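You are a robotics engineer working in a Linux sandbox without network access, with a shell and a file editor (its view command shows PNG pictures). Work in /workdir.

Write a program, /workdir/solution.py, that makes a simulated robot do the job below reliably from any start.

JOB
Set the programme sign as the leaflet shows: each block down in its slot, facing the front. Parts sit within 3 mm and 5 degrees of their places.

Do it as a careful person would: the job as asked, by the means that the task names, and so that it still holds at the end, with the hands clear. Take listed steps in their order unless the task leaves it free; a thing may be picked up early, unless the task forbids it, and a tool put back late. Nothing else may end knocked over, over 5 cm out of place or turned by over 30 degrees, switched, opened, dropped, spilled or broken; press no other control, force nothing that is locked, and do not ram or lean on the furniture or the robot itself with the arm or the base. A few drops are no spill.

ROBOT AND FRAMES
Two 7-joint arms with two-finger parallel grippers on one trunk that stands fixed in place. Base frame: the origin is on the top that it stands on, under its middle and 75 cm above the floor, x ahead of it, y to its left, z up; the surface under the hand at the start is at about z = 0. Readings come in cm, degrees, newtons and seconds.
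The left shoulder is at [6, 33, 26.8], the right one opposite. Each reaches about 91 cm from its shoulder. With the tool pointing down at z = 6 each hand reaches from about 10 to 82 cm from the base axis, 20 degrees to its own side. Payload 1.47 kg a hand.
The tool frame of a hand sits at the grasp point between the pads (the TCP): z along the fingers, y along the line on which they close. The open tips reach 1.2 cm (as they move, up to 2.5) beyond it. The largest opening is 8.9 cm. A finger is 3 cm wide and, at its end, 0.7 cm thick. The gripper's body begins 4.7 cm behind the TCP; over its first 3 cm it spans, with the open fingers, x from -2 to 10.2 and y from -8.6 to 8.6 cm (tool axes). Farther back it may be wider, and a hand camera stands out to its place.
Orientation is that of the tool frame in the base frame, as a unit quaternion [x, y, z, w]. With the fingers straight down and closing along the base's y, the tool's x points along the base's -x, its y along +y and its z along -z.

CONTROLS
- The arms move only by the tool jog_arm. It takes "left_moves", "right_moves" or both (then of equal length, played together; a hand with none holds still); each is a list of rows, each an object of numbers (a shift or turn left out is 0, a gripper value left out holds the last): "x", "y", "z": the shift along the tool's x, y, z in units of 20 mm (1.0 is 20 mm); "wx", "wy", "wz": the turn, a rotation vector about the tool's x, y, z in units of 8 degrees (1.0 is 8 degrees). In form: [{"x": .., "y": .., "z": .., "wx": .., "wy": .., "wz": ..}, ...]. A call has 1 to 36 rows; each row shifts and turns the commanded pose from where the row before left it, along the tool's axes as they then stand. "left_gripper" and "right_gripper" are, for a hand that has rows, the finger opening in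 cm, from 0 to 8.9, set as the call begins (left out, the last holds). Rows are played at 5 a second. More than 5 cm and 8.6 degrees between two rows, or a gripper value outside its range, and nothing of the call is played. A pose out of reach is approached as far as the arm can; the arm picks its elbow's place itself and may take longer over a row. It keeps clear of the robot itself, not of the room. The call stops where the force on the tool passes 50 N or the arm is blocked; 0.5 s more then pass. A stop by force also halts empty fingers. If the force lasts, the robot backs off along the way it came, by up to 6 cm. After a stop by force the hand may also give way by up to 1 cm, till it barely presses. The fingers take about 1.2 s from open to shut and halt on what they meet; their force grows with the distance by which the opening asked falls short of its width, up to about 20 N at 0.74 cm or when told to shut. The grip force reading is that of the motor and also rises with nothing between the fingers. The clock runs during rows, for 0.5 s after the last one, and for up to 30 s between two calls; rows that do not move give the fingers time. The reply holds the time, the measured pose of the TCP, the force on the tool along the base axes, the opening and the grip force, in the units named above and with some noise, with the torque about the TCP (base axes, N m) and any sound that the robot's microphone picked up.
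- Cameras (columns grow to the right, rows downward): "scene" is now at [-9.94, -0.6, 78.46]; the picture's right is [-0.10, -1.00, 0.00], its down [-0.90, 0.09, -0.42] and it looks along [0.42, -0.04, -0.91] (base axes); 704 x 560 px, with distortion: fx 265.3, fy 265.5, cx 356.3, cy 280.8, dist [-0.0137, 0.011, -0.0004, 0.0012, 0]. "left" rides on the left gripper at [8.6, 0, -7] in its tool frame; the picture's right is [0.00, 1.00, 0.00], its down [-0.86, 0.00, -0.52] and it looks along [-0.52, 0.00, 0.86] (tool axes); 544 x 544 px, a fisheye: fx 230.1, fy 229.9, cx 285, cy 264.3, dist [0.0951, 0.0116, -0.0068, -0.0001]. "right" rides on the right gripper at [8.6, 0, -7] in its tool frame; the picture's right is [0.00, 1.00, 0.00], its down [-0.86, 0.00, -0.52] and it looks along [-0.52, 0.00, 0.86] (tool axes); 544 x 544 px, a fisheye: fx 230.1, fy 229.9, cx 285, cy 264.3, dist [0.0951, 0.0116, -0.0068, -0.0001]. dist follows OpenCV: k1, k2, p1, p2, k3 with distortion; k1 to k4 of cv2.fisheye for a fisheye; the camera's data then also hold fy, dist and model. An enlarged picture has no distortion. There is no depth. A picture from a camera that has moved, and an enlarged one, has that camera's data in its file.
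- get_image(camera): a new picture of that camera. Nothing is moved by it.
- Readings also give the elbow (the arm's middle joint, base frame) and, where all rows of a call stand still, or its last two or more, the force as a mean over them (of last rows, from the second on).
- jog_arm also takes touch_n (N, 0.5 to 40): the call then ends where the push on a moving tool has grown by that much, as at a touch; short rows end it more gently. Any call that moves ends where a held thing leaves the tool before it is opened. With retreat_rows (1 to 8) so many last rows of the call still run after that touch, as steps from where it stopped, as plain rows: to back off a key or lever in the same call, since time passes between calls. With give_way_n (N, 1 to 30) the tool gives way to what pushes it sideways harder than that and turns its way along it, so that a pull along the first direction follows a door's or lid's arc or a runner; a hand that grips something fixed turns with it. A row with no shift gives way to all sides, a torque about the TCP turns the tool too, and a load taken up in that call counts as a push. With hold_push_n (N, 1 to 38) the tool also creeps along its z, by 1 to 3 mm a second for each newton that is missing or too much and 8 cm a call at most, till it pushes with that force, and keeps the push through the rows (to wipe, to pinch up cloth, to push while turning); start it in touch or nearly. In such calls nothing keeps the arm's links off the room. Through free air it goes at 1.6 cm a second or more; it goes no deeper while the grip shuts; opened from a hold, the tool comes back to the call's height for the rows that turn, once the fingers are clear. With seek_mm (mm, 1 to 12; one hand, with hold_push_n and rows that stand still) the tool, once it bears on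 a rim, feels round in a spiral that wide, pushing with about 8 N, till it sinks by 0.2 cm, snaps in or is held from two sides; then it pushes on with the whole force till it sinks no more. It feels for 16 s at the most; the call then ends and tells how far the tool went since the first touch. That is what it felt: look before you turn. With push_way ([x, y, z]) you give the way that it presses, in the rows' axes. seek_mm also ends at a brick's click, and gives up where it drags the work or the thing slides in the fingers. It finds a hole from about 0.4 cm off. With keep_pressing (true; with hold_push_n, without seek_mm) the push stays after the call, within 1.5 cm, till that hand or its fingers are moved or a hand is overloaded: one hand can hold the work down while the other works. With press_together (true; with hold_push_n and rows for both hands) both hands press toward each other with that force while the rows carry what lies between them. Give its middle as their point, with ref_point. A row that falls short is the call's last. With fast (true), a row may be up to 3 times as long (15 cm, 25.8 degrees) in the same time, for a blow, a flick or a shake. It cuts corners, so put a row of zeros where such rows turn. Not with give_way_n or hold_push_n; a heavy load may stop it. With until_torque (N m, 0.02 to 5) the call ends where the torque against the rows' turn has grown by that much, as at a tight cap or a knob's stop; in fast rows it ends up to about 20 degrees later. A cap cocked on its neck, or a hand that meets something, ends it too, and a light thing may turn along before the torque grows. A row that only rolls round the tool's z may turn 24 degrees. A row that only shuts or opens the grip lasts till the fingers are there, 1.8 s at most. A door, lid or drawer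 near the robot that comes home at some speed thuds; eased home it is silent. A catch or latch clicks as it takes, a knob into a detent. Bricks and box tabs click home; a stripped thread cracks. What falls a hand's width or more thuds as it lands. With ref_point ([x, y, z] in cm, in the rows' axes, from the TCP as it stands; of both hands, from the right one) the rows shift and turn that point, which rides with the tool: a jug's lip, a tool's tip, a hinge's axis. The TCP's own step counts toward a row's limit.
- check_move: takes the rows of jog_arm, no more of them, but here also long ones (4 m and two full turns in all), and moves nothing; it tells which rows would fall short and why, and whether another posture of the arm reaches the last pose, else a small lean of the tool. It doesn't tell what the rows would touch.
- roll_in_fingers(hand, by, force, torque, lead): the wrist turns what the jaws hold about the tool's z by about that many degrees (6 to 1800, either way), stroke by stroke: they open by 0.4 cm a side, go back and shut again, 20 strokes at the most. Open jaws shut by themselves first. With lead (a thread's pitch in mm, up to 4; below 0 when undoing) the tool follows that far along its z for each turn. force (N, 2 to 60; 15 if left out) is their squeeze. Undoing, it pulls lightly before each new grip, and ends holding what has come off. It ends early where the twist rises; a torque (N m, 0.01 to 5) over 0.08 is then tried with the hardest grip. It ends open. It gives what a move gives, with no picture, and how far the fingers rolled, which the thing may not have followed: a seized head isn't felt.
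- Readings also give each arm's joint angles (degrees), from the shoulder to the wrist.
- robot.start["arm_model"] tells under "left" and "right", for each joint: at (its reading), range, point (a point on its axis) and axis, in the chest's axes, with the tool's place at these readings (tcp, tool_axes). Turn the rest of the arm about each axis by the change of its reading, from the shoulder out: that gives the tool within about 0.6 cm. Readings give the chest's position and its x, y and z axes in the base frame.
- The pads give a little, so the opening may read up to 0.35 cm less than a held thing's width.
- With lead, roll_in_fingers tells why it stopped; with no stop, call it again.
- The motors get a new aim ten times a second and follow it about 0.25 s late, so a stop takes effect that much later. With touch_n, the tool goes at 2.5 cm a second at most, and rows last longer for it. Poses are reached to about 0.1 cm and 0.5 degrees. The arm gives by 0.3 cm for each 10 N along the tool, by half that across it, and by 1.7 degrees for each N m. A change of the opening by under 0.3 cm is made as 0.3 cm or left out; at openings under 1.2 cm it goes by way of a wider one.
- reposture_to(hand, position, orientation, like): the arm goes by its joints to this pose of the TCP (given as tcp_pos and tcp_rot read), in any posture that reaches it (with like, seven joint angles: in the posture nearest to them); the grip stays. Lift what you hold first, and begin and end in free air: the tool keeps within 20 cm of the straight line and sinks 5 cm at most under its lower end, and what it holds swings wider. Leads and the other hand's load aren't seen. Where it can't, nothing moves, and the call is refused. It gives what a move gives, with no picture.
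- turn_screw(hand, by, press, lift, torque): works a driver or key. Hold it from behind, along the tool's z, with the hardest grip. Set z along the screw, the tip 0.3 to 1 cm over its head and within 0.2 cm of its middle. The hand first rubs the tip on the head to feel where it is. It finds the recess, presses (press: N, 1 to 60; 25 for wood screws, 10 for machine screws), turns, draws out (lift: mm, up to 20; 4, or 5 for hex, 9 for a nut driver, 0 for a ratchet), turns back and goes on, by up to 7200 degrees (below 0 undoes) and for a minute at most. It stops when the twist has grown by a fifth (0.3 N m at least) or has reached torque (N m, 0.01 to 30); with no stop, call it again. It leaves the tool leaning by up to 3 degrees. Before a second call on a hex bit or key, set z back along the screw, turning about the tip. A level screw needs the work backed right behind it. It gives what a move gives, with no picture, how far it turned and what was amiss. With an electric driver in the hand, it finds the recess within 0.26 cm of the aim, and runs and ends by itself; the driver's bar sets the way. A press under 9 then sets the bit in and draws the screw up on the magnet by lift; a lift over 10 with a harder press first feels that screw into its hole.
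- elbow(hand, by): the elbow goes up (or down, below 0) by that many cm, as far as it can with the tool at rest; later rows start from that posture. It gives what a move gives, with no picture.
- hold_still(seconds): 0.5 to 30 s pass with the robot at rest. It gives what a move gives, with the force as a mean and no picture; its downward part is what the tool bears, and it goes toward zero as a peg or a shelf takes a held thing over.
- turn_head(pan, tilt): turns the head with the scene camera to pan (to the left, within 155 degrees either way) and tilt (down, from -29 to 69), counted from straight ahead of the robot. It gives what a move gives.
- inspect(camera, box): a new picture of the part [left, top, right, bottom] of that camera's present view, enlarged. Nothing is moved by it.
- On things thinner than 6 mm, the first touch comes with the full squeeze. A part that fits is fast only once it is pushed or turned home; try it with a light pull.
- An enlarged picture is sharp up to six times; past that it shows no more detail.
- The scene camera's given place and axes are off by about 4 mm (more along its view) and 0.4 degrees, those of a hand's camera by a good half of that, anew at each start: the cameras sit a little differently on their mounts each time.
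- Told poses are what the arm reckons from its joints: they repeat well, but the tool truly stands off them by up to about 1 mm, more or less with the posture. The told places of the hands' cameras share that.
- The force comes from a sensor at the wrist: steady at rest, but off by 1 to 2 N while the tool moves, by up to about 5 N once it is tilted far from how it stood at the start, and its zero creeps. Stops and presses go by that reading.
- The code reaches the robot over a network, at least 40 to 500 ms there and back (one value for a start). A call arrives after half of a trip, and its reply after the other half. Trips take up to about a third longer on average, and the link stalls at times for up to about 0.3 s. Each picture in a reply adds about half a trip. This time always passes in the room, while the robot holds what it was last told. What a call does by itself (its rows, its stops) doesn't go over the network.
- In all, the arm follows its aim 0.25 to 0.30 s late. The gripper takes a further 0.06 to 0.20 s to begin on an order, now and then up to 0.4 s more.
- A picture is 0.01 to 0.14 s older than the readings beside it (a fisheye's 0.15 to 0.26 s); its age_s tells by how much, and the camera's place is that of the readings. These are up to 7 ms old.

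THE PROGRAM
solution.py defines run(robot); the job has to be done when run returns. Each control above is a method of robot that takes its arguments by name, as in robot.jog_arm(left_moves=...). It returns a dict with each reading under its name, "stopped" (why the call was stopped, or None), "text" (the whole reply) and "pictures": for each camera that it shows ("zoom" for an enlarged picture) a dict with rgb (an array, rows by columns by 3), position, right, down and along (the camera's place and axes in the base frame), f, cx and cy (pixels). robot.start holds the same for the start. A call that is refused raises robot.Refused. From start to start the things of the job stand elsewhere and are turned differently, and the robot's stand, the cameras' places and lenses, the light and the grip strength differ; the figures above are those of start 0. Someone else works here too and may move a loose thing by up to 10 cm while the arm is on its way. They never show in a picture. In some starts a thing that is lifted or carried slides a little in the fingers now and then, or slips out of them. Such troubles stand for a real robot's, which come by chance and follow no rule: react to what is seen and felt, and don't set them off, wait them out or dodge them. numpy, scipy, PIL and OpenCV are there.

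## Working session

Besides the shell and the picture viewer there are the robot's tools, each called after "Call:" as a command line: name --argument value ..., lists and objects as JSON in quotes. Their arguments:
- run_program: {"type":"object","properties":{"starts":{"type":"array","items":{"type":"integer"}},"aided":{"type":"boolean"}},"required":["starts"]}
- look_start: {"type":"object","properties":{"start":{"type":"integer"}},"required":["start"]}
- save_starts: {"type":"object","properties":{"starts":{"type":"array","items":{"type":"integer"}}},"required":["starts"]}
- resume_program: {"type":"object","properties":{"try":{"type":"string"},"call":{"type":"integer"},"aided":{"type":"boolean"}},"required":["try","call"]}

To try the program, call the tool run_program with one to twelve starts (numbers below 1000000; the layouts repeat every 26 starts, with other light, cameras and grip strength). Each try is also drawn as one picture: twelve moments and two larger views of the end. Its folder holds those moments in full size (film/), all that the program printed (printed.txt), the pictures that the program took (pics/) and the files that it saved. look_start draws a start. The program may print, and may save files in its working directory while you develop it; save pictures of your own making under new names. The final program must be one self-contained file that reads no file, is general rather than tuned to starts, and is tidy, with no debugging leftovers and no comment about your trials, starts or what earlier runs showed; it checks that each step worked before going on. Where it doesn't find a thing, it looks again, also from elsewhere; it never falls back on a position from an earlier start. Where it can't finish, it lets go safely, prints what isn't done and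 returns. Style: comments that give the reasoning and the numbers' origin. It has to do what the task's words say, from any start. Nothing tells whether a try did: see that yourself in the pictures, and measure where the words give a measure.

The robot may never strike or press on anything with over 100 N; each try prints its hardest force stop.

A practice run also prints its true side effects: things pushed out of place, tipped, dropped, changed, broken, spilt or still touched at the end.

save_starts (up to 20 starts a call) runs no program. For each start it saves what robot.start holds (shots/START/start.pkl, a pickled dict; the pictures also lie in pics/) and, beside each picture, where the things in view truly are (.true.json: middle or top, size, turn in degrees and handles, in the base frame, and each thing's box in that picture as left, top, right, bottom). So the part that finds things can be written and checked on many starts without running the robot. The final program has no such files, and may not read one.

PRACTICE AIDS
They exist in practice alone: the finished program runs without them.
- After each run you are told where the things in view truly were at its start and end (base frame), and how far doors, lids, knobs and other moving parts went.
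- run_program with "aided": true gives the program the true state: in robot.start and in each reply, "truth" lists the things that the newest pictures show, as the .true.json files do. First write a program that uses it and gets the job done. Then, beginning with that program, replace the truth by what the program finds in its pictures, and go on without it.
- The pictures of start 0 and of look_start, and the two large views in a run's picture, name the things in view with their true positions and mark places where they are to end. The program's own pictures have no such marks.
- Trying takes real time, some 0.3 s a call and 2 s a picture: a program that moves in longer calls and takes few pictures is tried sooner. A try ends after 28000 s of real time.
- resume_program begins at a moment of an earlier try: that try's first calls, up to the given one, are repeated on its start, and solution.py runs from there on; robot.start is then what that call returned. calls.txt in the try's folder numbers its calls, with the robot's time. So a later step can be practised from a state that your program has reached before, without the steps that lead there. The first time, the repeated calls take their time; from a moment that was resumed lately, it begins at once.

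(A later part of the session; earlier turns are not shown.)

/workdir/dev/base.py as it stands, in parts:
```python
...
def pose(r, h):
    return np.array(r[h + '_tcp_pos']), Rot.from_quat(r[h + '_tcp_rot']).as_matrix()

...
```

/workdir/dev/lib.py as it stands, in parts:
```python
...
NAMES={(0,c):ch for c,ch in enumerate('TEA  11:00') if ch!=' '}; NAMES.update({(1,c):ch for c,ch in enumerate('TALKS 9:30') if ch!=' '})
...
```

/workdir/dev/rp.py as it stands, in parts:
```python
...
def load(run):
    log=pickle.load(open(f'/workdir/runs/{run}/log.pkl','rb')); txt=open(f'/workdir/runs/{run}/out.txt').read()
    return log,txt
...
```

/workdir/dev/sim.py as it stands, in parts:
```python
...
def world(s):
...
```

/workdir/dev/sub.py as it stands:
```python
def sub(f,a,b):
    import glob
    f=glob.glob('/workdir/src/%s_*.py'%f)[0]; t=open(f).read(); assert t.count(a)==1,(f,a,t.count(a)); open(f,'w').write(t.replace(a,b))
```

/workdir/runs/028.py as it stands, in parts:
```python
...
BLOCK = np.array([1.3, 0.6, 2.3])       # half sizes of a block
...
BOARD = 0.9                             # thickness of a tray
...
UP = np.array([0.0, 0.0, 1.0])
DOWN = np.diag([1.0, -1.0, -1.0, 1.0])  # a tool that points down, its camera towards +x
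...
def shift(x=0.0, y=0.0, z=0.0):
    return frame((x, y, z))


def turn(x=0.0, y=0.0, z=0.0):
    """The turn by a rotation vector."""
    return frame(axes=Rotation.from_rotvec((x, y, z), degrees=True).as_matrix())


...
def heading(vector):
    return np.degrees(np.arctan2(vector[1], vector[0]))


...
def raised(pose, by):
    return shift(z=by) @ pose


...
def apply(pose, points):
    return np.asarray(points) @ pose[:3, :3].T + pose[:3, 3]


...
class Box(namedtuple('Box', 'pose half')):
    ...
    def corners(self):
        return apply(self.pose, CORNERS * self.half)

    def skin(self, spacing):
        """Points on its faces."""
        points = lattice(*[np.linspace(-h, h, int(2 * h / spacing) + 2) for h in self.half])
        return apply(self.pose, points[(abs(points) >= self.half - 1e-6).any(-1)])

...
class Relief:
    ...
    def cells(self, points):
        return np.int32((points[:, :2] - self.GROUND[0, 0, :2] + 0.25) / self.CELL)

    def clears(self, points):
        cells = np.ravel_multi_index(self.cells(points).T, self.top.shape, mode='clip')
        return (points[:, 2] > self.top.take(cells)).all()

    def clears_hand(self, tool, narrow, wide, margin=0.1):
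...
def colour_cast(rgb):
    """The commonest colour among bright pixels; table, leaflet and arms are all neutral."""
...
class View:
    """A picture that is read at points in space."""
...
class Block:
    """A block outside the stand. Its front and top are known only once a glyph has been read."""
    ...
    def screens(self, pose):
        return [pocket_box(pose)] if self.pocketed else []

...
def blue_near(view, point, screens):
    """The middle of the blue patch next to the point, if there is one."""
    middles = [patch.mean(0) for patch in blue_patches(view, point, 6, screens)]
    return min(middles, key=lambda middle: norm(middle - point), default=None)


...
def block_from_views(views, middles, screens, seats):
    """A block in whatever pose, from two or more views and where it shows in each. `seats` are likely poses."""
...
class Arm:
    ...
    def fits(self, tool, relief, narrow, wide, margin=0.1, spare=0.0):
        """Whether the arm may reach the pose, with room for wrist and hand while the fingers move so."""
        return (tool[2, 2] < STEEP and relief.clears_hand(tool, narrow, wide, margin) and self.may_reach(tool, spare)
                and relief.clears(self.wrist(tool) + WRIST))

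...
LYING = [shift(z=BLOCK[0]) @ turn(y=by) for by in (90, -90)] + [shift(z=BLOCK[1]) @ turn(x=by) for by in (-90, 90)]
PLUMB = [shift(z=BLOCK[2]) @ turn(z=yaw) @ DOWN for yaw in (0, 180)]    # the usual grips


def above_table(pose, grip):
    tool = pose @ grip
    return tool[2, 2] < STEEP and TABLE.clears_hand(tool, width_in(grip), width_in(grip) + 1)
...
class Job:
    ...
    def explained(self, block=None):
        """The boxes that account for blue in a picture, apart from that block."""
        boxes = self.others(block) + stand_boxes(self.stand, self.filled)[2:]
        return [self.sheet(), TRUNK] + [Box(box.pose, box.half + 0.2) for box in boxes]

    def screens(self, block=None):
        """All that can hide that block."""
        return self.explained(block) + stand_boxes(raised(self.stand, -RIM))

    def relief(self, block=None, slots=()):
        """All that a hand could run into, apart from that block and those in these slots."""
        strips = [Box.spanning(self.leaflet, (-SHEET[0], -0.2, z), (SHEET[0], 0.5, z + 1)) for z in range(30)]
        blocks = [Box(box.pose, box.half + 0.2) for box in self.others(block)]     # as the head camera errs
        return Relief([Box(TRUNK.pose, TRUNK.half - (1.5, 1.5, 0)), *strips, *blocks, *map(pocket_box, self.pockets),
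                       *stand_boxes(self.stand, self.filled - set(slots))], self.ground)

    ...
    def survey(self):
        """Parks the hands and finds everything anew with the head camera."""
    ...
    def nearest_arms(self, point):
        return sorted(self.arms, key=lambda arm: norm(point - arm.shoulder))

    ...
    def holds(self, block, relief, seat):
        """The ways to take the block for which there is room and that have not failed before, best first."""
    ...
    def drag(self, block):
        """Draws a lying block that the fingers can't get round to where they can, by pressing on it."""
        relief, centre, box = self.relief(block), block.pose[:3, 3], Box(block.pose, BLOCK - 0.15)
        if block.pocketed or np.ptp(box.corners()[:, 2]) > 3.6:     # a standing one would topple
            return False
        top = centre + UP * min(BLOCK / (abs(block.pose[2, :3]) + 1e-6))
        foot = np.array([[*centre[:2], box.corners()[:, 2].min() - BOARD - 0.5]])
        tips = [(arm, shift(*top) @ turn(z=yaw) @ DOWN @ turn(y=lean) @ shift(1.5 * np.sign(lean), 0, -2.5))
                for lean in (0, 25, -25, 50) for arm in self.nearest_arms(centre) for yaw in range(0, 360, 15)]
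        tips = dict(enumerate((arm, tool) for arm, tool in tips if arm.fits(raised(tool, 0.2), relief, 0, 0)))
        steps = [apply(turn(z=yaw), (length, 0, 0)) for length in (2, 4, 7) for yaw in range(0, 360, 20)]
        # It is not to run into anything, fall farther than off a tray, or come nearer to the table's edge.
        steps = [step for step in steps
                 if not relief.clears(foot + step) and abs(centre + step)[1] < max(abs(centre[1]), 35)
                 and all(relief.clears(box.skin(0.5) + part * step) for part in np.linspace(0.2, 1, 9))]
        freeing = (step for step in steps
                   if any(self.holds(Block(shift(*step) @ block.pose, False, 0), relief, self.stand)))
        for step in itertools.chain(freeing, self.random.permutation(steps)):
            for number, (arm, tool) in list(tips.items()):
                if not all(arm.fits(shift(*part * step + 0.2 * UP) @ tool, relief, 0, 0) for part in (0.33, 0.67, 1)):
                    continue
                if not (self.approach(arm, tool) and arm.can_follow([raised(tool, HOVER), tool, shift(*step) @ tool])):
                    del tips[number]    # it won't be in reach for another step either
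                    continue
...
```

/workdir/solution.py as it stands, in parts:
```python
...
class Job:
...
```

```bash
cd /workdir; sed -n 115,240p src/c_things.py; grep -n "class View" -A60 src/b_vision.py; cat runs/029_start3113/pics/1041_scene.json; ls -la dev/*.py dev/*.pkl; cat dev/chain.py
```

```text
                raise Surprise('a tile of the leaflet cannot be read')
    return tiles


RESTING = (0.5, 0.5, 0.02, 0.3, 0.3, 8)     # slack of a block whose height and lean are known


class Block:
    """A block outside the stand. Its front and top are known only once a glyph has been read."""

    def __init__(self, pose, pocketed, quality):
        self.pose, self.pocketed, self.quality = pose, pocketed, quality
        self.slots = set()      # those whose tile it matches
        self.marked = False     # a glyph was seen on it, wanted or not
        self.examined = False   # a hand camera has been round it
        self.stuck = False      # no way was found to take it

    def screens(self, pose):
        return [pocket_box(pose)] if self.pocketed else []

    def upright(self):
        return (self.pose[2, 2] if self.slots else abs(self.pose[2, 2])) > 0.98

    def read(self, views, tiles, screens=()):
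        """Compares the faces in view with the tiles, and turns the pose to face as the glyph does."""
        best = MATCH
        flips = [self.pose @ flip for flip in (np.eye(4), turn(z=180), turn(x=180), turn(y=180))]
        for view, pose in itertools.product(views, flips[:2] if self.pocketed else flips):
            grid = sheet_grid(pose @ shift(0, -BLOCK[1], 0.55), 1.25, 1.65, 0.04)   # glyphs sit high
            if unit(view.eye - pose[:3, 3]) @ pose[:3, 1] > -0.2 or view.sees(grid, screens).mean() < 0.9:
                continue
            glyph = trace_glyph(view, grid)
            if glyph is not None:
                self.marked = True
                scores = {slot: likeness(glyph, tile) for slot, tile in tiles.items()}
                if max(scores.values()) > best:
                    best = max(scores.values())
                    self.pose, self.slots = pose, {slot for slot in scores if scores[slot] > best - 0.025}


def blue_patches(view, centre, radius, screens):
    """Patches of blue on a level plane, each at least half as large as a block's top."""
    grid = level_grid(centre, radius, 0.15)
    mask = binary_fill_holes(is_blue(view.colours(grid)))
    mask[mask] = view.sees(view.cast_on(grid[mask], 0), screens)
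    return blobs(cv2.morphologyEx(np.uint8(mask), cv2.MORPH_OPEN, np.ones((3, 3))), grid, 1.5)


def blue_near(view, point, screens):
    """The middle of the blue patch next to the point, if there is one."""
    middles = [patch.mean(0) for patch in blue_patches(view, point, 6, screens)]
    return min(middles, key=lambda middle: norm(middle - point), default=None)


def best_block(views, guesses, slack, screens):
    """Fits the edges from each guess (a pose, and whether it is in a pocket) and keeps the best."""
    blocks = []
    for pose, pocketed in guesses:
        block = Block(pose, pocketed, 0.0)
        block.pose, block.quality = fit_edges(views, block_edges, pose, slack,
                                              lambda pose: [*screens, *block.screens(pose)])
        blocks.append(block)
    return max(blocks, key=lambda block: block.quality)


def block_from_one_view(view, point, screens):
    """The block that shows at that point, taken to rest flat on one of its faces."""
    foot = view.cast_on(point, 3.5) * (1, 1, 0)
    before = view.colours(level_grid(foot + 1.5 * unit((view.eye - foot) * (1, 1, 0)) + UP, 1.5, 0.25))
    on_tray = is_wood(before).sum() > 0.7 * (~is_block(before)).sum()
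    ground = BOARD if on_tray else 0.0
    whole, above_rim = Box(np.eye(4), BLOCK), Box.spanning(np.eye(4), (*-BLOCK[:2], DEPTH - BLOCK[2]), BLOCK)
    rests = [(rest, whole, height) for rest, height in zip((turn(y=90), turn(x=90), np.eye(4)), BLOCK)]
    if on_tray:
        rests.append((np.eye(4), above_rim, BLOCK[2]))
    guesses = []
    for rest, part, height in rests:
        turns = [turn(z=yaw) @ rest for yaw in range(0, 180, 10)]
        results = match_outlines(view, is_block, [[Box(t @ part.pose, part.half)] for t in turns],
                                 view.cast_on(point, ground + height), 1.5, 0.08, screens)
        guesses += [(gain, shift(*place) @ t, part is above_rim) for t, (place, gain, _) in zip(turns, results)]
    guesses.sort(key=lambda guess: -guess[0])
    return best_block([view], [guess[1:] for guess in guesses[:5]], RESTING, screens)


def crossing(eyes, points):
    """The point nearest to all the lines of sight."""
    squashes = [np.eye(3) - np.outer(way, way) for way in unit(np.subtract(points, eyes))]
    return np.linalg.lstsq(sum(squashes), sum(s @ eye for s, eye in zip(squashes, eyes)), rcond=None)[0]


def block_from_views(views, middles, screens, seats):
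    """A block in whatever pose, from two or more views and where it shows in each. `seats` are likely poses."""
    eyes = [view.eye for view in views]
    centre = crossing(eyes, middles)
    # Flat on each face, and leaning: the top's direction in steps of 20 degrees, rolled about it.
    turns = [turn(z=yaw) @ rest for rest in (np.eye(4), turn(x=90), turn(y=90)) for yaw in range(0, 180, 10)]
    turns += [turn(z=yaw) @ turn(x=lean) @ turn(z=roll) for lean in (15, 35, 55, 75)
              for yaw in np.arange(0, 360, 20 / np.sin(np.radians(lean + 10))) for roll in range(0, 180, 30)]
    shapes = [[Box(t, BLOCK)] for t in turns]
    results = list(zip(*[match_outlines(view, is_block, shapes, centre, 1.2, 0.12, screens) for view in views]))
    order = np.argsort([-sum(gain for _, gain, _ in result) for result in results])
    guesses = [(shift(*crossing(eyes, [place for place, _, _ in results[i]])) @ turns[i], False) for i in order[:6]]
    guesses += [(seat, True) for seat in seats if norm(seat[:3, 3] - centre) < 2.5]
    return best_block(views, guesses, (0.5, 0.5, 0.5, 10, 10, 10), screens)


def block_in_hand(view, tool, held):
    """Where a block that was `held` so in the tool's frame is now.

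    The camera looks between the pads, along the block's faces. So it sees three corners of their
    outline as lines across the gap, which is enough for a shift and a turn between the pads.
    """
    eye = apply(inv(tool), view.eye) * (1, 0, 1)
    bearings = np.radians(np.arange(0, 90, 0.1))
    rays = np.column_stack([-np.sin(bearings), 0 * bearings, np.cos(bearings)])
    points = apply(tool, eye + 10 * rays + lattice(0, np.linspace(-0.36, 0.36, 18), 0)[:, None])
    lanes = view.colours(points).reshape(3, 6, -1, 3).mean(1) + 8
    slope = norm(gaussian_filter1d(lanes, 2, axis=1, order=1), axis=2) / lanes.mean(2)
    # The hand's mirror image in the top has edges too, but none that crosses all three lanes.
    line = gaussian_filter1d(np.minimum(slope.min(0) / 0.02, 1) * view.pixels(points[9])[2], 4)
    blue = np.cumsum(is_blue(lanes[1])) / 200
    outline = CORNERS[CORNERS[:, 1] > 0] * (BLOCK - ROUNDING / 2)
    slides = lattice(np.arange(-1, 1.01, 0.04), 0, np.arange(-0.8, 2.01, 0.04)).reshape(-1, 3)
    fits = []
    for by in range(-20, 21):
40:class View:
41-    """A picture that is read at points in space."""
42-
43-    def __init__(self, picture, cast, correction=np.eye(4), screens=()):
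44-        self.lens = picture
45-        self.rgb = cv2.GaussianBlur(picture['rgb'].astype(np.float32), (0, 0), 0.6) / cast.astype(np.float32)
46-        axes = np.column_stack([picture[name] for name in ('right', 'down', 'along')])
47-        self.pose = frame(picture['position'], Rotation.from_matrix(axes).as_matrix()) @ correction
48-        self.eye = self.pose[:3, 3]
49-        self.screens = list(screens)    # the hand's own parts
50-
51-    def pixels(self, points):
52-        """Columns and rows of the points, and whether they are in the picture."""
53-        x, y, z = np.moveaxis(apply(inv(self.pose), points), -1, 0)
54-        model, k = self.lens.get('model'), self.lens.get('dist')
55-        radius = np.hypot(x, y) + 1e-9
56-        angle = np.arctan2(radius, z)
57-        if model == 'fisheye':
58-            scale = angle * np.polyval([*k[::-1], 1], angle ** 2) / radius
59-            u, v = x * scale, y * scale
60-        else:
61-            u, v = x / np.maximum(z, 0.1), y / np.maximum(z, 0.1)
62-        if model == 'radial':
63-            r2 = u * u + v * v
64-            gain = np.polyval([k[4], k[1], k[0], 1], r2)
65-            u, v = (u * gain + 2 * k[2] * u * v + k[3] * (r2 + 2 * u * u),
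66-                    v * gain + 2 * k[3] * u * v + k[2] * (r2 + 2 * v * v))
67-        column = self.lens['f'] * u + self.lens['cx']
68-        row = self.lens.get('fy', self.lens['f']) * v + self.lens['cy']
69-        rows, columns = self.rgb.shape[:2]
70-        # A fisheye's picture fades to black 61 degrees off its axis.
71-        inside = (angle < np.radians(60)) & (column > 0) & (row > 0) & (column < columns - 1) & (row < rows - 1)
72-        return column, row, inside
73-
74-    def colours(self, points):
75-        """The colours at a 2-D or 3-D array of points."""
76-        column, row = (a.reshape(len(a), -1).astype(np.float32) for a in self.pixels(points)[:2])
77-        return cv2.remap(self.rgb, column, row, cv2.INTER_LINEAR).reshape(points.shape)
78-
79-    def sees(self, points, screens=()):
80-        seen = self.pixels(points)[2]
81-        for box in [*self.screens, *screens]:
82-            seen[seen] = ~box.hides(points[seen], self.eye)
83-        return seen
84-
85-    def cast_on(self, points, height):
86-        """Where the lines of sight through the points meet a level plane."""
87-        way = points - self.eye
88-        return self.eye + way * (height - self.eye[2]) / way[..., 2:]
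89-
90-
91-def level_grid(centre, radius, step):
92-    ticks = step * np.arange(-int(radius / step), int(radius / step) + 1)
93-    return lattice(centre[0] + ticks, centre[1] + ticks, centre[2])
94-
95-
96-def blobs(mask, grid, least):
97-    """The mask's patches of at least that area, largest first, as points of the grid."""
98-    _, labels, stats, _ = cv2.connectedComponentsWithStats(mask.astype(np.uint8))
99-    area = stats[:, cv2.CC_STAT_AREA] * norm(grid[1, 0] - grid[0, 0]) ** 2
100-    return [grid[labels == i] for i in np.argsort(-area) if i > 0 and area[i] >= least]
{"position": [-9.67, -0.39, 78.68], "right": [-0.0624, -0.998, 0.0], "down": [-0.8912, 0.0558, -0.4501], "along": [0.4493, -0.0281, -0.893], "f": 297.8, "cx": 356.3, "cy": 280.8, "fy": 298.0, "dist": [-0.0137, 0.011, -0.0004, 0.0012, 0], "model": "radial", "age_s": 0.047}-rw-r--r-- 1 agent agent  3142 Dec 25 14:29 dev/base.py
-rw-r--r-- 1 agent agent  1755 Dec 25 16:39 dev/brief.py
-rw-r--r-- 1 agent agent 18527 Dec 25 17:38 dev/chain.pkl
-rw-r--r-- 1 agent agent  1812 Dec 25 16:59 dev/chain.py
-rw-r--r-- 1 agent agent   692 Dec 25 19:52 dev/chk.py
-rw-r--r-- 1 agent agent  3528 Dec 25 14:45 dev/common.py
-rw-r--r-- 1 agent agent   934 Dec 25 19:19 dev/drop.py
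-rw-r--r-- 1 agent agent 47705 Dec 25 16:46 dev/drops.pkl
-rw-r--r-- 1 agent agent   988 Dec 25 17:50 dev/elb.py
-rw-r--r-- 1 agent agent   554 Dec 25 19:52 dev/ends.py
-rw-r--r-- 1 agent agent   753 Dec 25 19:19 dev/far.py
-rw-r--r-- 1 agent agent  2196 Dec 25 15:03 dev/lib.py
-rw-r--r-- 1 agent agent   513 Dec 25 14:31 dev/mont.py
-rw-r--r-- 1 agent agent  1186 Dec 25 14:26 dev/ov.py
-rw-r--r-- 1 agent agent   208 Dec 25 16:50 dev/prof.py
-rw-r--r-- 1 agent agent   821 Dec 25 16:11 dev/q1.py
-rw-r--r-- 1 agent agent   614 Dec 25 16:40 dev/q2.py
-rw-r--r-- 1 agent agent   459 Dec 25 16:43 dev/q3.py
-rw-r--r-- 1 agent agent   718 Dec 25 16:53 dev/q4.py
-rw-r--r-- 1 agent agent   284 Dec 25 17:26 dev/q5.py
-rw-r--r-- 1 agent agent  1011 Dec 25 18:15 dev/q6.py
-rw-r--r-- 1 agent agent   187 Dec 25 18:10 dev/q7.py
-rw-r--r-- 1 agent agent   677 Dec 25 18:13 dev/q8.py
-rw-r--r-- 1 agent agent  1177 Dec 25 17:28 dev/replay.py
-rw-r--r-- 1 agent agent  1383 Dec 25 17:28 dev/rp.py
-rw-r--r-- 1 agent agent  1112 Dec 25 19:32 dev/seeks.py
-rw-r--r-- 1 agent agent  5522 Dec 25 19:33 dev/shim.py
-rw-r--r-- 1 agent agent   483 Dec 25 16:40 dev/show.py
-rw-r--r-- 1 agent agent  5147 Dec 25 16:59 dev/sim.py
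-rw-r--r-- 1 agent agent   656 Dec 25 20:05 dev/stuck.py
-rw-r--r-- 1 agent agent   169 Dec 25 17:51 dev/sub.py
-rw-r--r-- 1 agent agent  1067 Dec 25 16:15 dev/sum.py
-rw-r--r-- 1 agent agent   590 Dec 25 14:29 dev/t1.py
-rw-r--r-- 1 agent agent  1149 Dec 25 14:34 dev/t2.py
-rw-r--r-- 1 agent agent  3461 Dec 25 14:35 dev/t3.py
-rw-r--r-- 1 agent agent  1296 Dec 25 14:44 dev/t4.py
-rw-r--r-- 1 agent agent  1550 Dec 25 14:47 dev/t5.py
-rw-r--r-- 1 agent agent   231 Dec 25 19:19 dev/turn.py
-rw-r--r-- 1 agent agent  1338 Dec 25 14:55 dev/u1.py
-rw-r--r-- 1 agent agent   860 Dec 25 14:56 dev/u2.py
-rw-r--r-- 1 agent agent  1154 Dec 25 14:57 dev/u3.py
-rw-r--r-- 1 agent agent   984 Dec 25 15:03 dev/u4.py
-rw-r--r-- 1 agent agent   434 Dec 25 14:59 dev/u5.py
-rw-r--r-- 1 agent agent  1001 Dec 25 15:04 dev/u6.py
-rw-r--r-- 1 agent agent  1787 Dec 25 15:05 dev/u7.py
-rw-r--r-- 1 agent agent   921 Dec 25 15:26 dev/u8.py
-rw-r--r-- 1 agent agent   594 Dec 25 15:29 dev/v1.py
-rw-r--r-- 1 agent agent   629 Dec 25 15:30 dev/v2.py
-rw-r--r-- 1 agent agent  1043 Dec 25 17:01 dev/v3.py
-rw-r--r-- 1 agent agent   347 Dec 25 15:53 dev/v4.py
-rw-r--r-- 1 agent agent  1004 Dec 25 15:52 dev/v5.py
-rw-r--r-- 1 agent agent  2665 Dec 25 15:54 dev/v6.py
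-rw-r--r-- 1 agent agent  2149 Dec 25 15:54 dev/v7.py
-rw-r--r-- 1 agent agent   419 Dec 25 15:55 dev/v8.py
-rw-r--r-- 1 agent agent   539 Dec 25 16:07 dev/v9.py
from sim import *
import collections
def kind(T):
    i=abs(T[2,:3]).argmax(); lean=np.degrees(np.arccos(min(1,abs(T[2,i]))))
    return [['side','side'],['FU','FD'],['DOWN','up']][i][int(T[2,i]>0)]+('~%.0f'%lean if lean>5 else '')
def one(a):
    n,(s,k,T)=a; j,slot,b=state(s,k); slots=b.slots; b=Block(T,False,1); b.examined=True; j.blocks.append(b); t0=time.time(); steps=[]
    j.pick=lambda *a:None
    def bring(block,sl):
        pl=j.plan(block,sl)
        if pl is None: return False
        hold,goal=pl; steps.append(('unseat' if block is not b else 'SLOT' if goal is None else kind(goal))+'/%.0f'%np.degrees(np.arccos(min(1,-(block.pose@hold.grip)[2,2]))))
        if goal is not None: block.pose=goal
        return True
    j.bring=bring; dr=j.drag
    def drag(block):
        p=block.pose; r=dr(block)
        if r: steps.append('drag%.0f'%distance(p,block.pose))
        return r
    j.drag=drag
    for _ in range(8):
        if b.pose[2,1]<.5: b.slots=slots
        if not j.fill(slot,b): steps.append('STUCK'); break
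        if not steps or 'SLOT' in steps[-1]: break
    else: steps.append('LOOP')
    return n,s,k,kind(T),T[:3,3],apply(inv(j.stand),T[:3,3]),steps,time.time()-t0
if __name__=='__main__':
    D=list(enumerate(pickle.load(open('drops.pkl','rb'))))
    D=[D[int(i)] for i in sys.argv[2:]] if sys.argv[1]=='n' else D[int(sys.argv[2])::int(sys.argv[1])]
    res=Pool(2).map(one,D,1); pickle.dump(res,open('chain.pkl','wb'))
    print(len(res),'len',sorted(collections.Counter(len(r[6]) for r in res).items()),'time %.1f max %.1f'%(np.mean([r[7] for r in res]),max(r[7] for r in res)))
    for r in res:
        if len(res)<12 or r[6] and (r[6][-1] in('STUCK','LOOP') or len(r[6])>4 or 'drag' in str(r[6])): print(*r[:4],r[4].round(1),r[5].round(1),' '.join(r[6]),'%.0fs'%r[7])
```

```bash
cd /workdir/dev; export OMP_NUM_THREADS=1; cat > gap.py <<'E'
from sim import *
d='../runs/029_start3113/pics/'
def pic(n):
    p=json.load(open(d+n+'.json')); p['rgb']=cv2.imread(d+n+'.png')[:,:,::-1].copy(); return p
def build():
    j=world(19); first=sorted(glob.glob(d+'*scene.png'))[0].split('/')[-1][:-4]; j.cast=colour_cast(pic(first)['rgb'])
    j.stand=shift(29.1,-0.4)@turn(z=-79.6); j.filled=set(NAMES)-{(0,6)}; j.blocks=[]; j.pockets=[]
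    q=[pic(n) for n in ('956_scene','957_zoom','958_zoom','959_zoom')]
    j.head_view=lambda *a:View(q.pop(0) if len(q)>1 else q[0],j.cast,j.head_correction)
    for a in j.arms: a.park=lambda:None
    j.calibrated=True; j.tiles={k:np.zeros((3,3)) for k in NAMES}
    Block.read=lambda *a:None
    j.survey()
    b=min(j.blocks,key=lambda b:norm(b.pose[:3,3]-(33.4,-17.4,.6)))
    return j,b
if __name__=='__main__':
    j,b=build()
    print(b.pose,b.quality,b.pocketed,apply(inv(j.stand),b.pose[:3,3]))
    V=[View(pic(n),colour_cast(pic('963_zoom')['rgb'])*0+1) for n in ('963_zoom','968_zoom')]
    M=[blue_near(v,b.pose[:3,3],j.explained(b)) for v in V]; print(M)
    f=block_from_views(V,M,j.screens(b),[]); print(f.pose,f.quality,apply(inv(j.stand),f.pose[:3,3]))
    for T in (b.pose,f.pose):
        b.pose=T; b.slots={(0,6)}; r=j.relief(b)
        print('holds',len(list(j.holds(b,r,j.stand)))); p=b.pose; print('drag',j.drag(b),(b.pose-p)[:3,3]); b.pose=T
    im=np.uint8(np.clip(np.sqrt(r.top/10)*255,0,255)); im=cv2.cvtColor(im,cv2.COLOR_GRAY2BGR)
    c=r.cells(Box(f.pose,BLOCK).corners()); cv2.polylines(im,[cv2.convexHull(c[:,::-1])],True,(0,0,255)); x,y=c.mean(0).astype(int)
    cv2.imwrite('a.png',cv2.resize(im[x-100:x+100,y-100:y+100][::-1,::-1],None,fx=3,fy=3,interpolation=cv2.INTER_NEAREST))
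E
python3 gap.py
```

```text
[[ -0.    -0.18   0.98  32.73]
 [  0.     0.98   0.18 -17.79]
 [ -1.     0.    -0.     1.3 ]
 [  0.     0.     0.     1.  ]] 0.42857142857142855 False [17.76  0.43  1.3 ]
[array([ 33.26, -17.74,   1.3 ]), array([ 32.14, -17.85,   1.3 ])]
[[ -0.18   0.04   0.98  33.25]
 [  0.98   0.     0.18 -17.33]
 [  0.     1.    -0.04   0.4 ]
 [  0.     0.     0.     1.  ]] 0.868421052631579 [17.4   1.03  0.4 ]
holds 52
drag True [2. 0. 0.]
holds 0
drag False [0. 0. 0.]
```

View /workdir/dev/a.png

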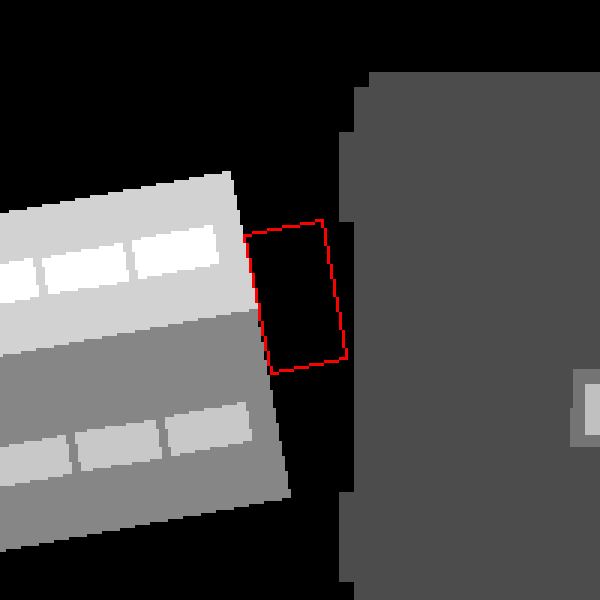

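```bash
cd /workdir/dev; export OMP_NUM_THREADS=1; cat > gap2.py <<'E'
from gap import *
j,b=build(); b.slots={(0,6)}
for z in (0.4,0.6):
    b.pose=T=shift(33.25,-17.33,z)@turn(z=-79.6)@turn(x=-90); r=j.relief(b)
    print(z,'holds',len(list(j.holds(b,r,j.stand))))
    top=T[:3,3]+UP*.6
    for lean in (0,25,-25,50,-50):
        print(lean,[(a.name[0],yaw) for a in j.arms for yaw in range(0,360,15) if a.fits(raised(shift(*top)@turn(z=yaw)@DOWN@turn(y=lean)@shift(1.5*np.sign(lean),0,-2.5),.2),r,0,0)])
    for lean in (25,40,50):
        print('roll',lean,[(a.name[0],yaw) for a in j.arms for yaw in range(0,360,15) if a.fits(raised(shift(*top)@turn(z=yaw)@DOWN@turn(x=lean)@shift(0,0,-2.5),.2+.7*np.sin(np.radians(lean))),r,0,0)])
    print('drag',j.drag(b),(b.pose-T)[:3,3])
E
python3 gap2.py
```

```text
0.4 holds 0
0 []
25 []
-25 []
50 []
-50 []
roll 25 [('l', 0), ('l', 345), ('r', 0), ('r', 345)]
roll 40 [('r', 30)]
roll 50 []
drag False [0. 0. 0.]
0.6 holds 0
0 []
25 []
-25 []
50 []
-50 []
roll 25 [('l', 0), ('l', 15), ('l', 345), ('r', 0), ('r', 15), ('r', 345)]
roll 40 [('r', 0), ('r', 15), ('r', 30), ('r', 345)]
roll 50 []
drag False [0. 0. 0.]
```

```bash
cd /workdir; cp -r src src_bak3; cd dev; export OMP_NUM_THREADS=1; cat sub.py; python3 - <<'E'
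from sub import sub
sub('a','''    def clears(self, points):
        cells = np.ravel_multi_index(self.cells(points).T, self.top.shape, mode='clip')
        return (points[:, 2] > self.top.take(cells)).all()
''','''    def free(self, points):
        return points[:, 2] > self.top.take(np.ravel_multi_index(self.cells(points).T, self.top.shape, mode='clip'))

    def clears(self, points):
        return self.free(points).all()
''')
sub('e','''        relief, centre, box = self.relief(block), block.pose[:3, 3], Box(block.pose, BLOCK - 0.15)
        if block.pocketed or np.ptp(box.corners()[:, 2]) > 3.6:     # a standing one would topple
            return False
        top = centre + UP * min(BLOCK / (abs(block.pose[2, :3]) + 1e-6))
        foot = np.array([[*centre[:2], box.corners()[:, 2].min() - BOARD - 0.5]])
        tips = [(arm, shift(*top) @ turn(z=yaw) @ DOWN @ turn(y=lean) @ shift(1.5 * np.sign(lean), 0, -2.5))
                for lean in (0, 25, -25, 50) for arm in self.nearest_arms(centre) for yaw in range(0, 360, 15)]
        tips = dict(enumerate((arm, tool) for arm, tool in tips if arm.fits(raised(tool, 0.2), relief, 0, 0)))
        steps = [apply(turn(z=yaw), (length, 0, 0)) for length in (2, 4, 7) for yaw in range(0, 360, 20)]
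        # It is not to run into anything, fall farther than off a tray, or come nearer to the table's edge.
        steps = [step for step in steps
                 if not relief.clears(foot + step) and abs(centre + step)[1] < max(abs(centre[1]), 35)
                 and all(relief.clears(box.skin(0.5) + part * step) for part in np.linspace(0.2, 1, 9))]
''','''        relief, centre, heights = self.relief(block), block.pose[:3, 3], Box(block.pose, BLOCK).corners()[:, 2]
        if block.pocketed or np.ptp(heights) > 3.9:     # a standing one would topple
            return False
        top = centre + UP * min(BLOCK / (abs(block.pose[2, :3]) + 1e-6))
        foot = np.array([[*centre[:2], heights.min() - BOARD - 0.4]])
        # In a narrow gap the way out, and the room for the hand, lie along the block's own edges.
        yaws = heading(block.pose[:3, abs(block.pose[2, :3]).argmin()]) + np.arange(0, 360, 15)
        tips = [(arm, shift(*top) @ turn(z=yaw) @ DOWN @ lean @ shift(z=-2.5))
                for lean in PRESSING for arm in self.nearest_arms(centre) for yaw in yaws]
        tips = dict(enumerate((arm, tool) for arm, tool in tips if arm.fits(raised(tool, 0.2), relief, 0, 0)))
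        # It may graze things, but is not to run into any, fall farther than off a tray, or near the table's edge.
        body = Box(block.pose, BLOCK - 0.25).skin(0.5)
        body = body[relief.free(body)]      # the rest only seems to be inside something
        steps = [apply(turn(z=yaw), (length, 0, 0)) for length in (2, 4, 7) for yaw in yaws]
        steps = [step for step in steps
                 if not relief.clears(foot + step) and abs(centre + step)[1] < max(abs(centre[1]), 35)
                 and all(relief.clears(body + part * step) for part in np.linspace(0.2, 1, 9))]
''')
sub('d','''    # the usual grips
''','''    # the usual grips
# Leans for pressing with the shut fingers: upright, on a corner of their ends, and on a long edge.
PRESSING = ([turn(y=by) @ shift(x=1.5 * np.sign(by)) for by in (0, 25, -25, 50)]
            + [turn(x=by) for by in (25, -25, 40, -40)])
''')
E
python3 gap.py; cat stuck.py; cat drop.py; cat mk.sh
```

```text
def sub(f,a,b):
    import glob
    f=glob.glob('/workdir/src/%s_*.py'%f)[0]; t=open(f).read(); assert t.count(a)==1,(f,a,t.count(a)); open(f,'w').write(t.replace(a,b))
[[ -0.    -0.18   0.98  32.73]
 [  0.     0.98   0.18 -17.79]
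 [ -1.     0.    -0.     1.3 ]
 [  0.     0.     0.     1.  ]] 0.42857142857142855 False [17.76  0.43  1.3 ]
[array([ 33.26, -17.74,   1.3 ]), array([ 32.14, -17.85,   1.3 ])]
[[ -0.18   0.04   0.98  33.25]
 [  0.98   0.     0.18 -17.33]
 [  0.     1.    -0.04   0.4 ]
 [  0.     0.     0.     1.  ]] 0.868421052631579 [17.4   1.03  0.4 ]
holds 52
drag True [1.97 0.37 0.  ]
holds 0
drag True [6.88 1.27 0.  ]

# practice: once, the hand cannot be lowered and finds no way to a place
_mv3 = Arm.move; _st = [0]; _fl = Arm.feel; _cf = Arm.can_follow; _rp = Arm.reposture
def _move3(s, poses, *a, **k):
    if s.held is not None and len(poses) > 8 and _st[0] == 0:
        s.jog(s.rows(poses[:7])); _st[0] = 1; raise Surprise('practice: stuck')
    return _mv3(s, poses, *a, **k)
def _feel3(s, t):
    if _st[0] == 1: s.jog([STILL]); return s.tool[2, 3] - t[2, 3]
    return _fl(s, t)
def _rp3(s, *a):
    if _st[0] == 1: _st[0] = 2
    return _rp(s, *a)
Arm.move, Arm.feel, Arm.reposture = _move3, _feel3, _rp3
Arm.can_follow = lambda s, p: _st[0] != 1 and _cf(s, p)

# ======================================================== practice drops (development only)
_P_DROP, _MAX_DROPS = 0.3, 4
_drops = []; _mv = Arm.move; _rng = []
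def _move(s, poses, *a, **k):
    if not _rng: _rng.append(np.random.default_rng(int(s.robot.start['pictures']['scene']['rgb'].sum())))
    g = _rng[0]; rows = s.rows(poses)
    if s.held is not None and len(poses) > 8 and len(_drops) < _MAX_DROPS and g.random() < _P_DROP:
        n = int(g.integers(2, len(rows))) if g.random() < 0.6 else max(2, len(rows) - int(g.integers(2, 8)))
        s.jog(rows[:n]); _drops.append(n); s.held = None
        s.jog(rows[n:n + 3], **{s.name + '_gripper': float(s.opening + 0.7)})
        s.set_fingers(0)
        _say('   DROP left the tool row %d/%d' % (n, len(rows)), s.tool[:3, 3], 'in stand frame', apply(inv(_J[0].stand), s.tool[:3, 3]))
        raise Surprise('practice drop')
    return _mv(s, poses, *a, **k)
Arm.move = _move
cd /workdir
case "$1" in
 final) cat src/[a-y]_*.py > solution.py;;
 drop) cat src/[a-y]_*.py dev/shim.py dev/drop.py > solution.py;;
 *) cat src/[a-y]_*.py dev/shim.py > solution.py;;
esac
python3 -m py_compile solution.py && wc -l solution.py
```

```bash
cd /workdir; cat dev/shim.py; cat dev/brief.py
```

```text
# ======================================================== development shim
import warnings; warnings.simplefilter('ignore')
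import pickle as _pk, time as _tm, traceback as _tb
np.set_printoptions(precision=2, suppress=True, linewidth=200)
_NAMES = {(0, c): ch for c, ch in enumerate('TEA  11:00') if ch != ' '}
_NAMES.update({(1, c): ch for c, ch in enumerate('TALKS 9:30') if ch != ' '})
_out = open('out.txt', 'w', buffering=1)
def _say(*a): print(*a, file=_out)
def _nm(b): return ''.join(sorted({_NAMES.get(s, '#') for s in b.slots})) or ('?' if b.marked else '_')
def _ps(T): return '%s %s' % (T[:3, 3], Rotation.from_matrix(T[:3, :3]).as_euler('ZYX', degrees=True).round(1))
def _bs(b): return '%s@%s%s q%.2f' % (_nm(b), _ps(b.pose), 'P' if b.pocketed else 'F', b.quality)
class _Robot:
    def __init__(s, r): s.r = r; s.start = r.start; s.Refused = r.Refused; s.n = 0; s.log = [('start', {}, r.start)]; s.truth = r.start.get('truth'); s.t = 0
    def __getattr__(s, k):
        def f(**kw):
            s.n += 1
            try: r = getattr(s.r, k)(**kw)
            except s.r.Refused as e:
                _say('   #%d REFUSED' % s.n, k, e); s.log.append((k, kw, str(e))); raise
            s.log.append((k, kw, r)); s.t = r.get('t', s.t)
            if r.get('truth'): s.truth = r['truth']
            opts = {a: b for a, b in kw.items() if 'moves' not in a}
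            if k == 'elbow': _say('   #%d ELBOW' % s.n, r[kw['hand'] + '_elbow'], r[kw['hand'] + '_tcp_pos'])
            if k == 'check_move' and 'every row' not in r['text']: _say('   #%d chk' % s.n, r['text'].replace(' (1 is at the shoulder)', '').replace('another posture of the arm reaches the last pose', 'AP').replace(' hand would fall short', '')[:160])
            if k == 'jog_arm' and (r['stopped'] or 'hold_push_n' in kw):
                h = 'left' if 'left_moves' in kw else 'right'
                _say('   #%d jog' % s.n, 'SEEK' if 'seek_mm' in kw else 'PRESS' if 'hold_push_n' in kw else '', 'TOUCH' if 'as was asked' in str(r['stopped']) else 'SANK' if 'it sank' in str(r['stopped']) else str(r['stopped'])[:150], r[h + '_tcp_pos'], r[h + '_wrist_force'], r[h + '_grip_width'], {a[:30]: b for a, b in r.items() if a not in s.start and 'allow' not in a and 'mean' not in a and 'stopped' not in a})
            elif k == 'jog_arm':
                ex = {a: b for a, b in r.items() if a not in s.start and 'allow' not in a and 'mean' not in a and 'so far' not in a}
                if ex: _say('   #%d extra' % s.n, ex)
            return r
        return f
def _wrap(cls, name, before=None, after=None):
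    f = getattr(cls, name)
    def g(s, *a, **k):
        if before: _say('#%d t%.0f' % (s.robot.n, s.robot.t), name, before(s, *a, **k))
        r = f(s, *a, **k)
        if after: _say('#%d t%.0f' % (s.robot.n, s.robot.t), name, '->', after(s, r, *a, **k))
        return r
    setattr(cls, name, g)
def _truth(s, p):
    T = [t for t in (s.robot.truth or []) if 'block' in t['name']]
    if not T: return ''
    t = min(T, key=lambda t: norm(np.array(t['centre']) - p))
    return '| true %s %s yaw %s tilt %s' % (t['name'], t['centre'], t['yaw'], t['tilt']) if norm(np.array(t['centre']) - p) < 3 else ''
_wrap(Job, 'survey', after=lambda s, r: '%s filled %d spots %d: ' % (_ps(s.stand), len(s.filled), len(s.spots)) + ' '.join(_nm(b) if b.pocketed and b.quality > .7 else _bs(b) for b in s.blocks))
_wrap(Job, 'calibrate', after=lambda s, r, arm: '%s %s stand %s' % (arm.name, _ps(arm.correction), _ps(s.stand)))
_wrap(Job, 'examine', before=lambda s, b: _bs(b), after=lambda s, r, b: _bs(b) + (' ' if b in s.blocks else ' REMOVED ') + _truth(s, b.pose[:3, 3]))
_wrap(Job, 'view_from', after=lambda s, r, p, az, b=None: '%s az %.0f %s' % (p, az, r and (r.name, _ps(r.tool))))
_wrap(Job, 'plan', after=lambda s, r, b, sl: '%s %s %s' % (sl, _bs(b), r and (r[0].arm.name, 'w%.1f' % width_in(r[0].grip), _ps(r[0].grip @ DOWN), 'SLOT' if r[1] is None else _ps(r[1]), 'tilt %.0f' % np.degrees(np.arccos(min(1, -(b.pose @ r[0].grip)[2, 2]))))))
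_wrap(Job, 'pick', after=lambda s, r, b, arm, g, w: '%s w%.2f %s' % (_bs(b), arm.opening, _truth(s, b.pose[:3, 3])))
_bih = block_in_hand; _J = []
def block_in_hand(view, tool, h):
    r = _bih(view, tool, h); s = _J[0]
    _say('#%d t%.0f find_held d %s %s' % (s.robot.n, s.robot.t, r[:3, 3] - h[:3, 3], turn_of(r @ inv(h))), _truth(s, (tool @ h)[:3, 3]), 'est', (tool @ r)[:3, 3])
    return r
_ji = Job.__init__
def _init(s, r): _ji(s, r); _J.append(s)
Job.__init__ = _init
_fits = []; _fe = fit_edges
def fit_edges(*a, **k):
    r = _fe(*a, **k); _fits.append(r); return r
_wrap(Job, 'check_seated', after=lambda s, r, arm, sl: '%s q%.2f' % (_ps(inv(s.stand @ slot_pose(sl)) @ _fits[-1][0]), _fits[-1][1]))
_wrap(Job, 'set_down', after=lambda s, r, *a: _ps(r))
_wrap(Job, 'drag', after=lambda s, r, b: '%s %s' % (r, _bs(b)))
_wrap(Arm, 'feel', after=lambda s, r, t: 'err %s' % (inv(t) @ s.tool)[:3, 3])
_fs = fit_stand
def fit_stand(*a, **k):
    r = _fs(*a, **k); _say('   stand', _ps(r[0]), 'q%.2f' % r[1]); return r
_S = Surprise.__init__
def _si(s, *a): _say('!!! SURPRISE', *a); _S(s, *a)
Surprise.__init__ = _si
_run = run
def run(robot):
    r = _Robot(robot); t0 = _tm.time()
    try: _run(r)
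    except Exception: _say(_tb.format_exc()); print(_tb.format_exc()[-600:])
    finally:
        _say('calls', r.n, 'real %.0f' % (_tm.time() - t0), 'truth', [(t['name'], t['centre'], t['yaw'], t['tilt']) for t in r.truth or []][:1])
        _pk.dump(r.log, open('log.pkl', 'wb'))
import sys,re,numpy as np
from scipy.spatial.transform import Rotation as R
run=sys.argv[1]; a,b=(int(x) for x in sys.argv[2:4]) if len(sys.argv)>2 else (0,9999)
def P(p,e):
    p=np.array(p.split(),float); M=R.from_euler('ZYX',np.array(e.split(),float),degrees=True).as_matrix(); i=abs(M[2]).argmax()
    k=[['side','side'],['FU','FD'],['DOWN','up']][i][int(M[2,i]>0)]; lean=np.degrees(np.arccos(min(1,abs(M[2,i]))))
    ax=M[:,0] if i==2 else M[:,2]
    return '%s(%.1f,%.1f,%.1f)%.0f%s'%(k,*p,np.degrees(np.arctan2(ax[1],ax[0])),'~%.0f'%lean if lean>5 else '')
V=r'\[([^\]]*)\] \[([^\]]*)\]'; n=0; out=[]
for l in open(f'/workdir/runs/{run}/out.txt'):
    m=re.search(r'#(\d+)',l)
    if m and not l.startswith('!!!'): n=int(m[1])
    if not a<=n<=b: continue
    m=re.search(r'(\S+)@'+V+r'([PF]) q([\d.]+)',l)
    if 'DROP' in l or 'left the tool' in l: out.append('\n%d %s'%(n,'DROP' if 'DROP' in l else 'SLIP'))
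    elif 'SURPRISE' in l and 'practice' not in l and 'slipped' not in l: out.append('%d !%s'%(n,l[13:50].strip()))
    elif 'examine ->' in l:
        t=re.search(r'true (.*?) \[(.*?)\]',l); err=np.linalg.norm(np.array(t[2].split(','),float)-np.array(m[2].split(),float)) if t else 0
        out.append('%d ex %s %s q%s%s%s'%(n,m[1],P(m[2],m[3]),m[5][1:] if m[5][0]=='0' else 1,' ERR%.1f'%err if err>.3 else '',' REMOVED' if 'REMOVED' in l else ''))
    elif 'plan ->' in l and not (m[4]=='P' and 'SLOT' in l):
        g=re.search(r"\('(\w)\w+', '(w[\d.]+)', '"+V+"', '(.*)'",l)
        if not g: s='%d NOPLAN %s'%(n,m[1])
        else:
            t=re.search(V,g[5]); s='%d %s %s%s>%s'%(n,m[1],g[1],g[2],P(t[1],t[2]) if t else 'SLOT')
        if s.split()[1:]!=(out[-1].split()[1:] if out else 0): out.append(s)
print(' | '.join(out))
```

```bash
cd /workdir; cat > dev/res.py <<'E'

# practice: go on from the middle of a try
_init0 = Job.__init__
def _init2(s, robot):
    r = dict(robot.hold_still(seconds=0.5)); r['pictures'] = {c: robot.get_image(camera=c)['pictures'][c] for c in ('scene', 'left', 'right')}
    robot.start = r
    _init0(s, robot); s.filled = set(_NAMES) - {(0, 6)}
Job.__init__ = _init2
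E
cat src/[a-y]_*.py dev/shim.py dev/res.py > solution.py; python3 -m py_compile solution.py; sed -n 897,900p runs/029_start3113/calls.txt
```

```text
897 1367.6 s jog_arm
898 1370.6 s reposture_to
899 1370.6 s get_image
900 1371.1 s inspect
```

Call:
resume_program --try "029_start3113" --call 814 --aided true

```text
start 3113: the program ran to its end; ended at 1513 s after 169 calls; force stops 0; side effects: none; picture: runs/030_start3113/film.png
truly, at the start (base frame, cm): stepped sign stand middle [29.1, -0.4, 3.4], turned -80.0 degrees; letter t block middle [22.0, 25.4, 3.2], turned -90.0 degrees; letter a block middle [22.0, -31.2, 3.2], turned -90.0 degrees; letter l block middle [29.5, 39.9, 3.2], turned -90.0 degrees; letter k block middle [22.0, 37.0, 3.2], turned -90.0 degrees; letter s block middle [37.0, 31.2, 3.2], turned -90.0 degrees; number nine block middle [29.5, -39.9, 3.2], turned -90.0 degrees; colon block middle [22.0, -37.0, 3.2], turned -90.0 degrees; number three block middle [29.5, -22.5, 3.2], turned -90.0 degrees; number zero block middle [37.0, -31.2, 3.2], turned -90.0 degrees; letter t block middle [37.0, 25.4, 3.2], turned -90.0 degrees; letter e block middle [29.5, 34.1, 3.2], turned -90.0 degrees; letter a block middle [22.0, -25.4, 3.2], turned -90.0 degrees; number one block middle [37.0, -25.4, 3.2], turned -90.0 degrees; number one block middle [37.0, -37.0, 3.2], turned -90.0 degrees; colon block middle [29.5, 22.5, 3.2], turned -90.0 degrees
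truly, at the end (base frame, cm): stepped sign stand middle [29.1, -0.4, 3.4], turned -80.0 degrees; letter t block middle [23.9, 12.6, 3.9], turned -80.0 degrees; letter a block middle [25.0, 6.6, 3.9], turned -80.0 degrees; letter l block middle [30.9, 7.7, 7.9], turned -80.0 degrees; letter k block middle [31.4, 4.7, 7.9], turned -80.0 degrees; letter s block middle [32.0, 1.6, 7.9], turned -80.0 degrees; number nine block middle [33.1, -4.3, 7.9], turned -80.0 degrees; colon block middle [27.7, -8.4, 3.9], turned -80.0 degrees; number three block middle [34.2, -10.3, 7.9], turned -80.0 degrees; number zero block middle [28.2, -11.4, 3.9], turned -80.0 degrees; letter t block middle [29.8, 13.7, 7.9], turned -80.0 degrees; letter e block middle [24.5, 9.6, 3.9], turned -80.0 degrees; letter a block middle [30.4, 10.7, 7.9], turned -80.0 degrees; number one block middle [26.6, -2.4, 3.9], turned -80.0 degrees; number one block middle [27.2, -5.4, 3.9], turned -80.0 degrees; colon block middle [33.6, -7.4, 7.9], turned -80.0 degrees
The sign is set.
```

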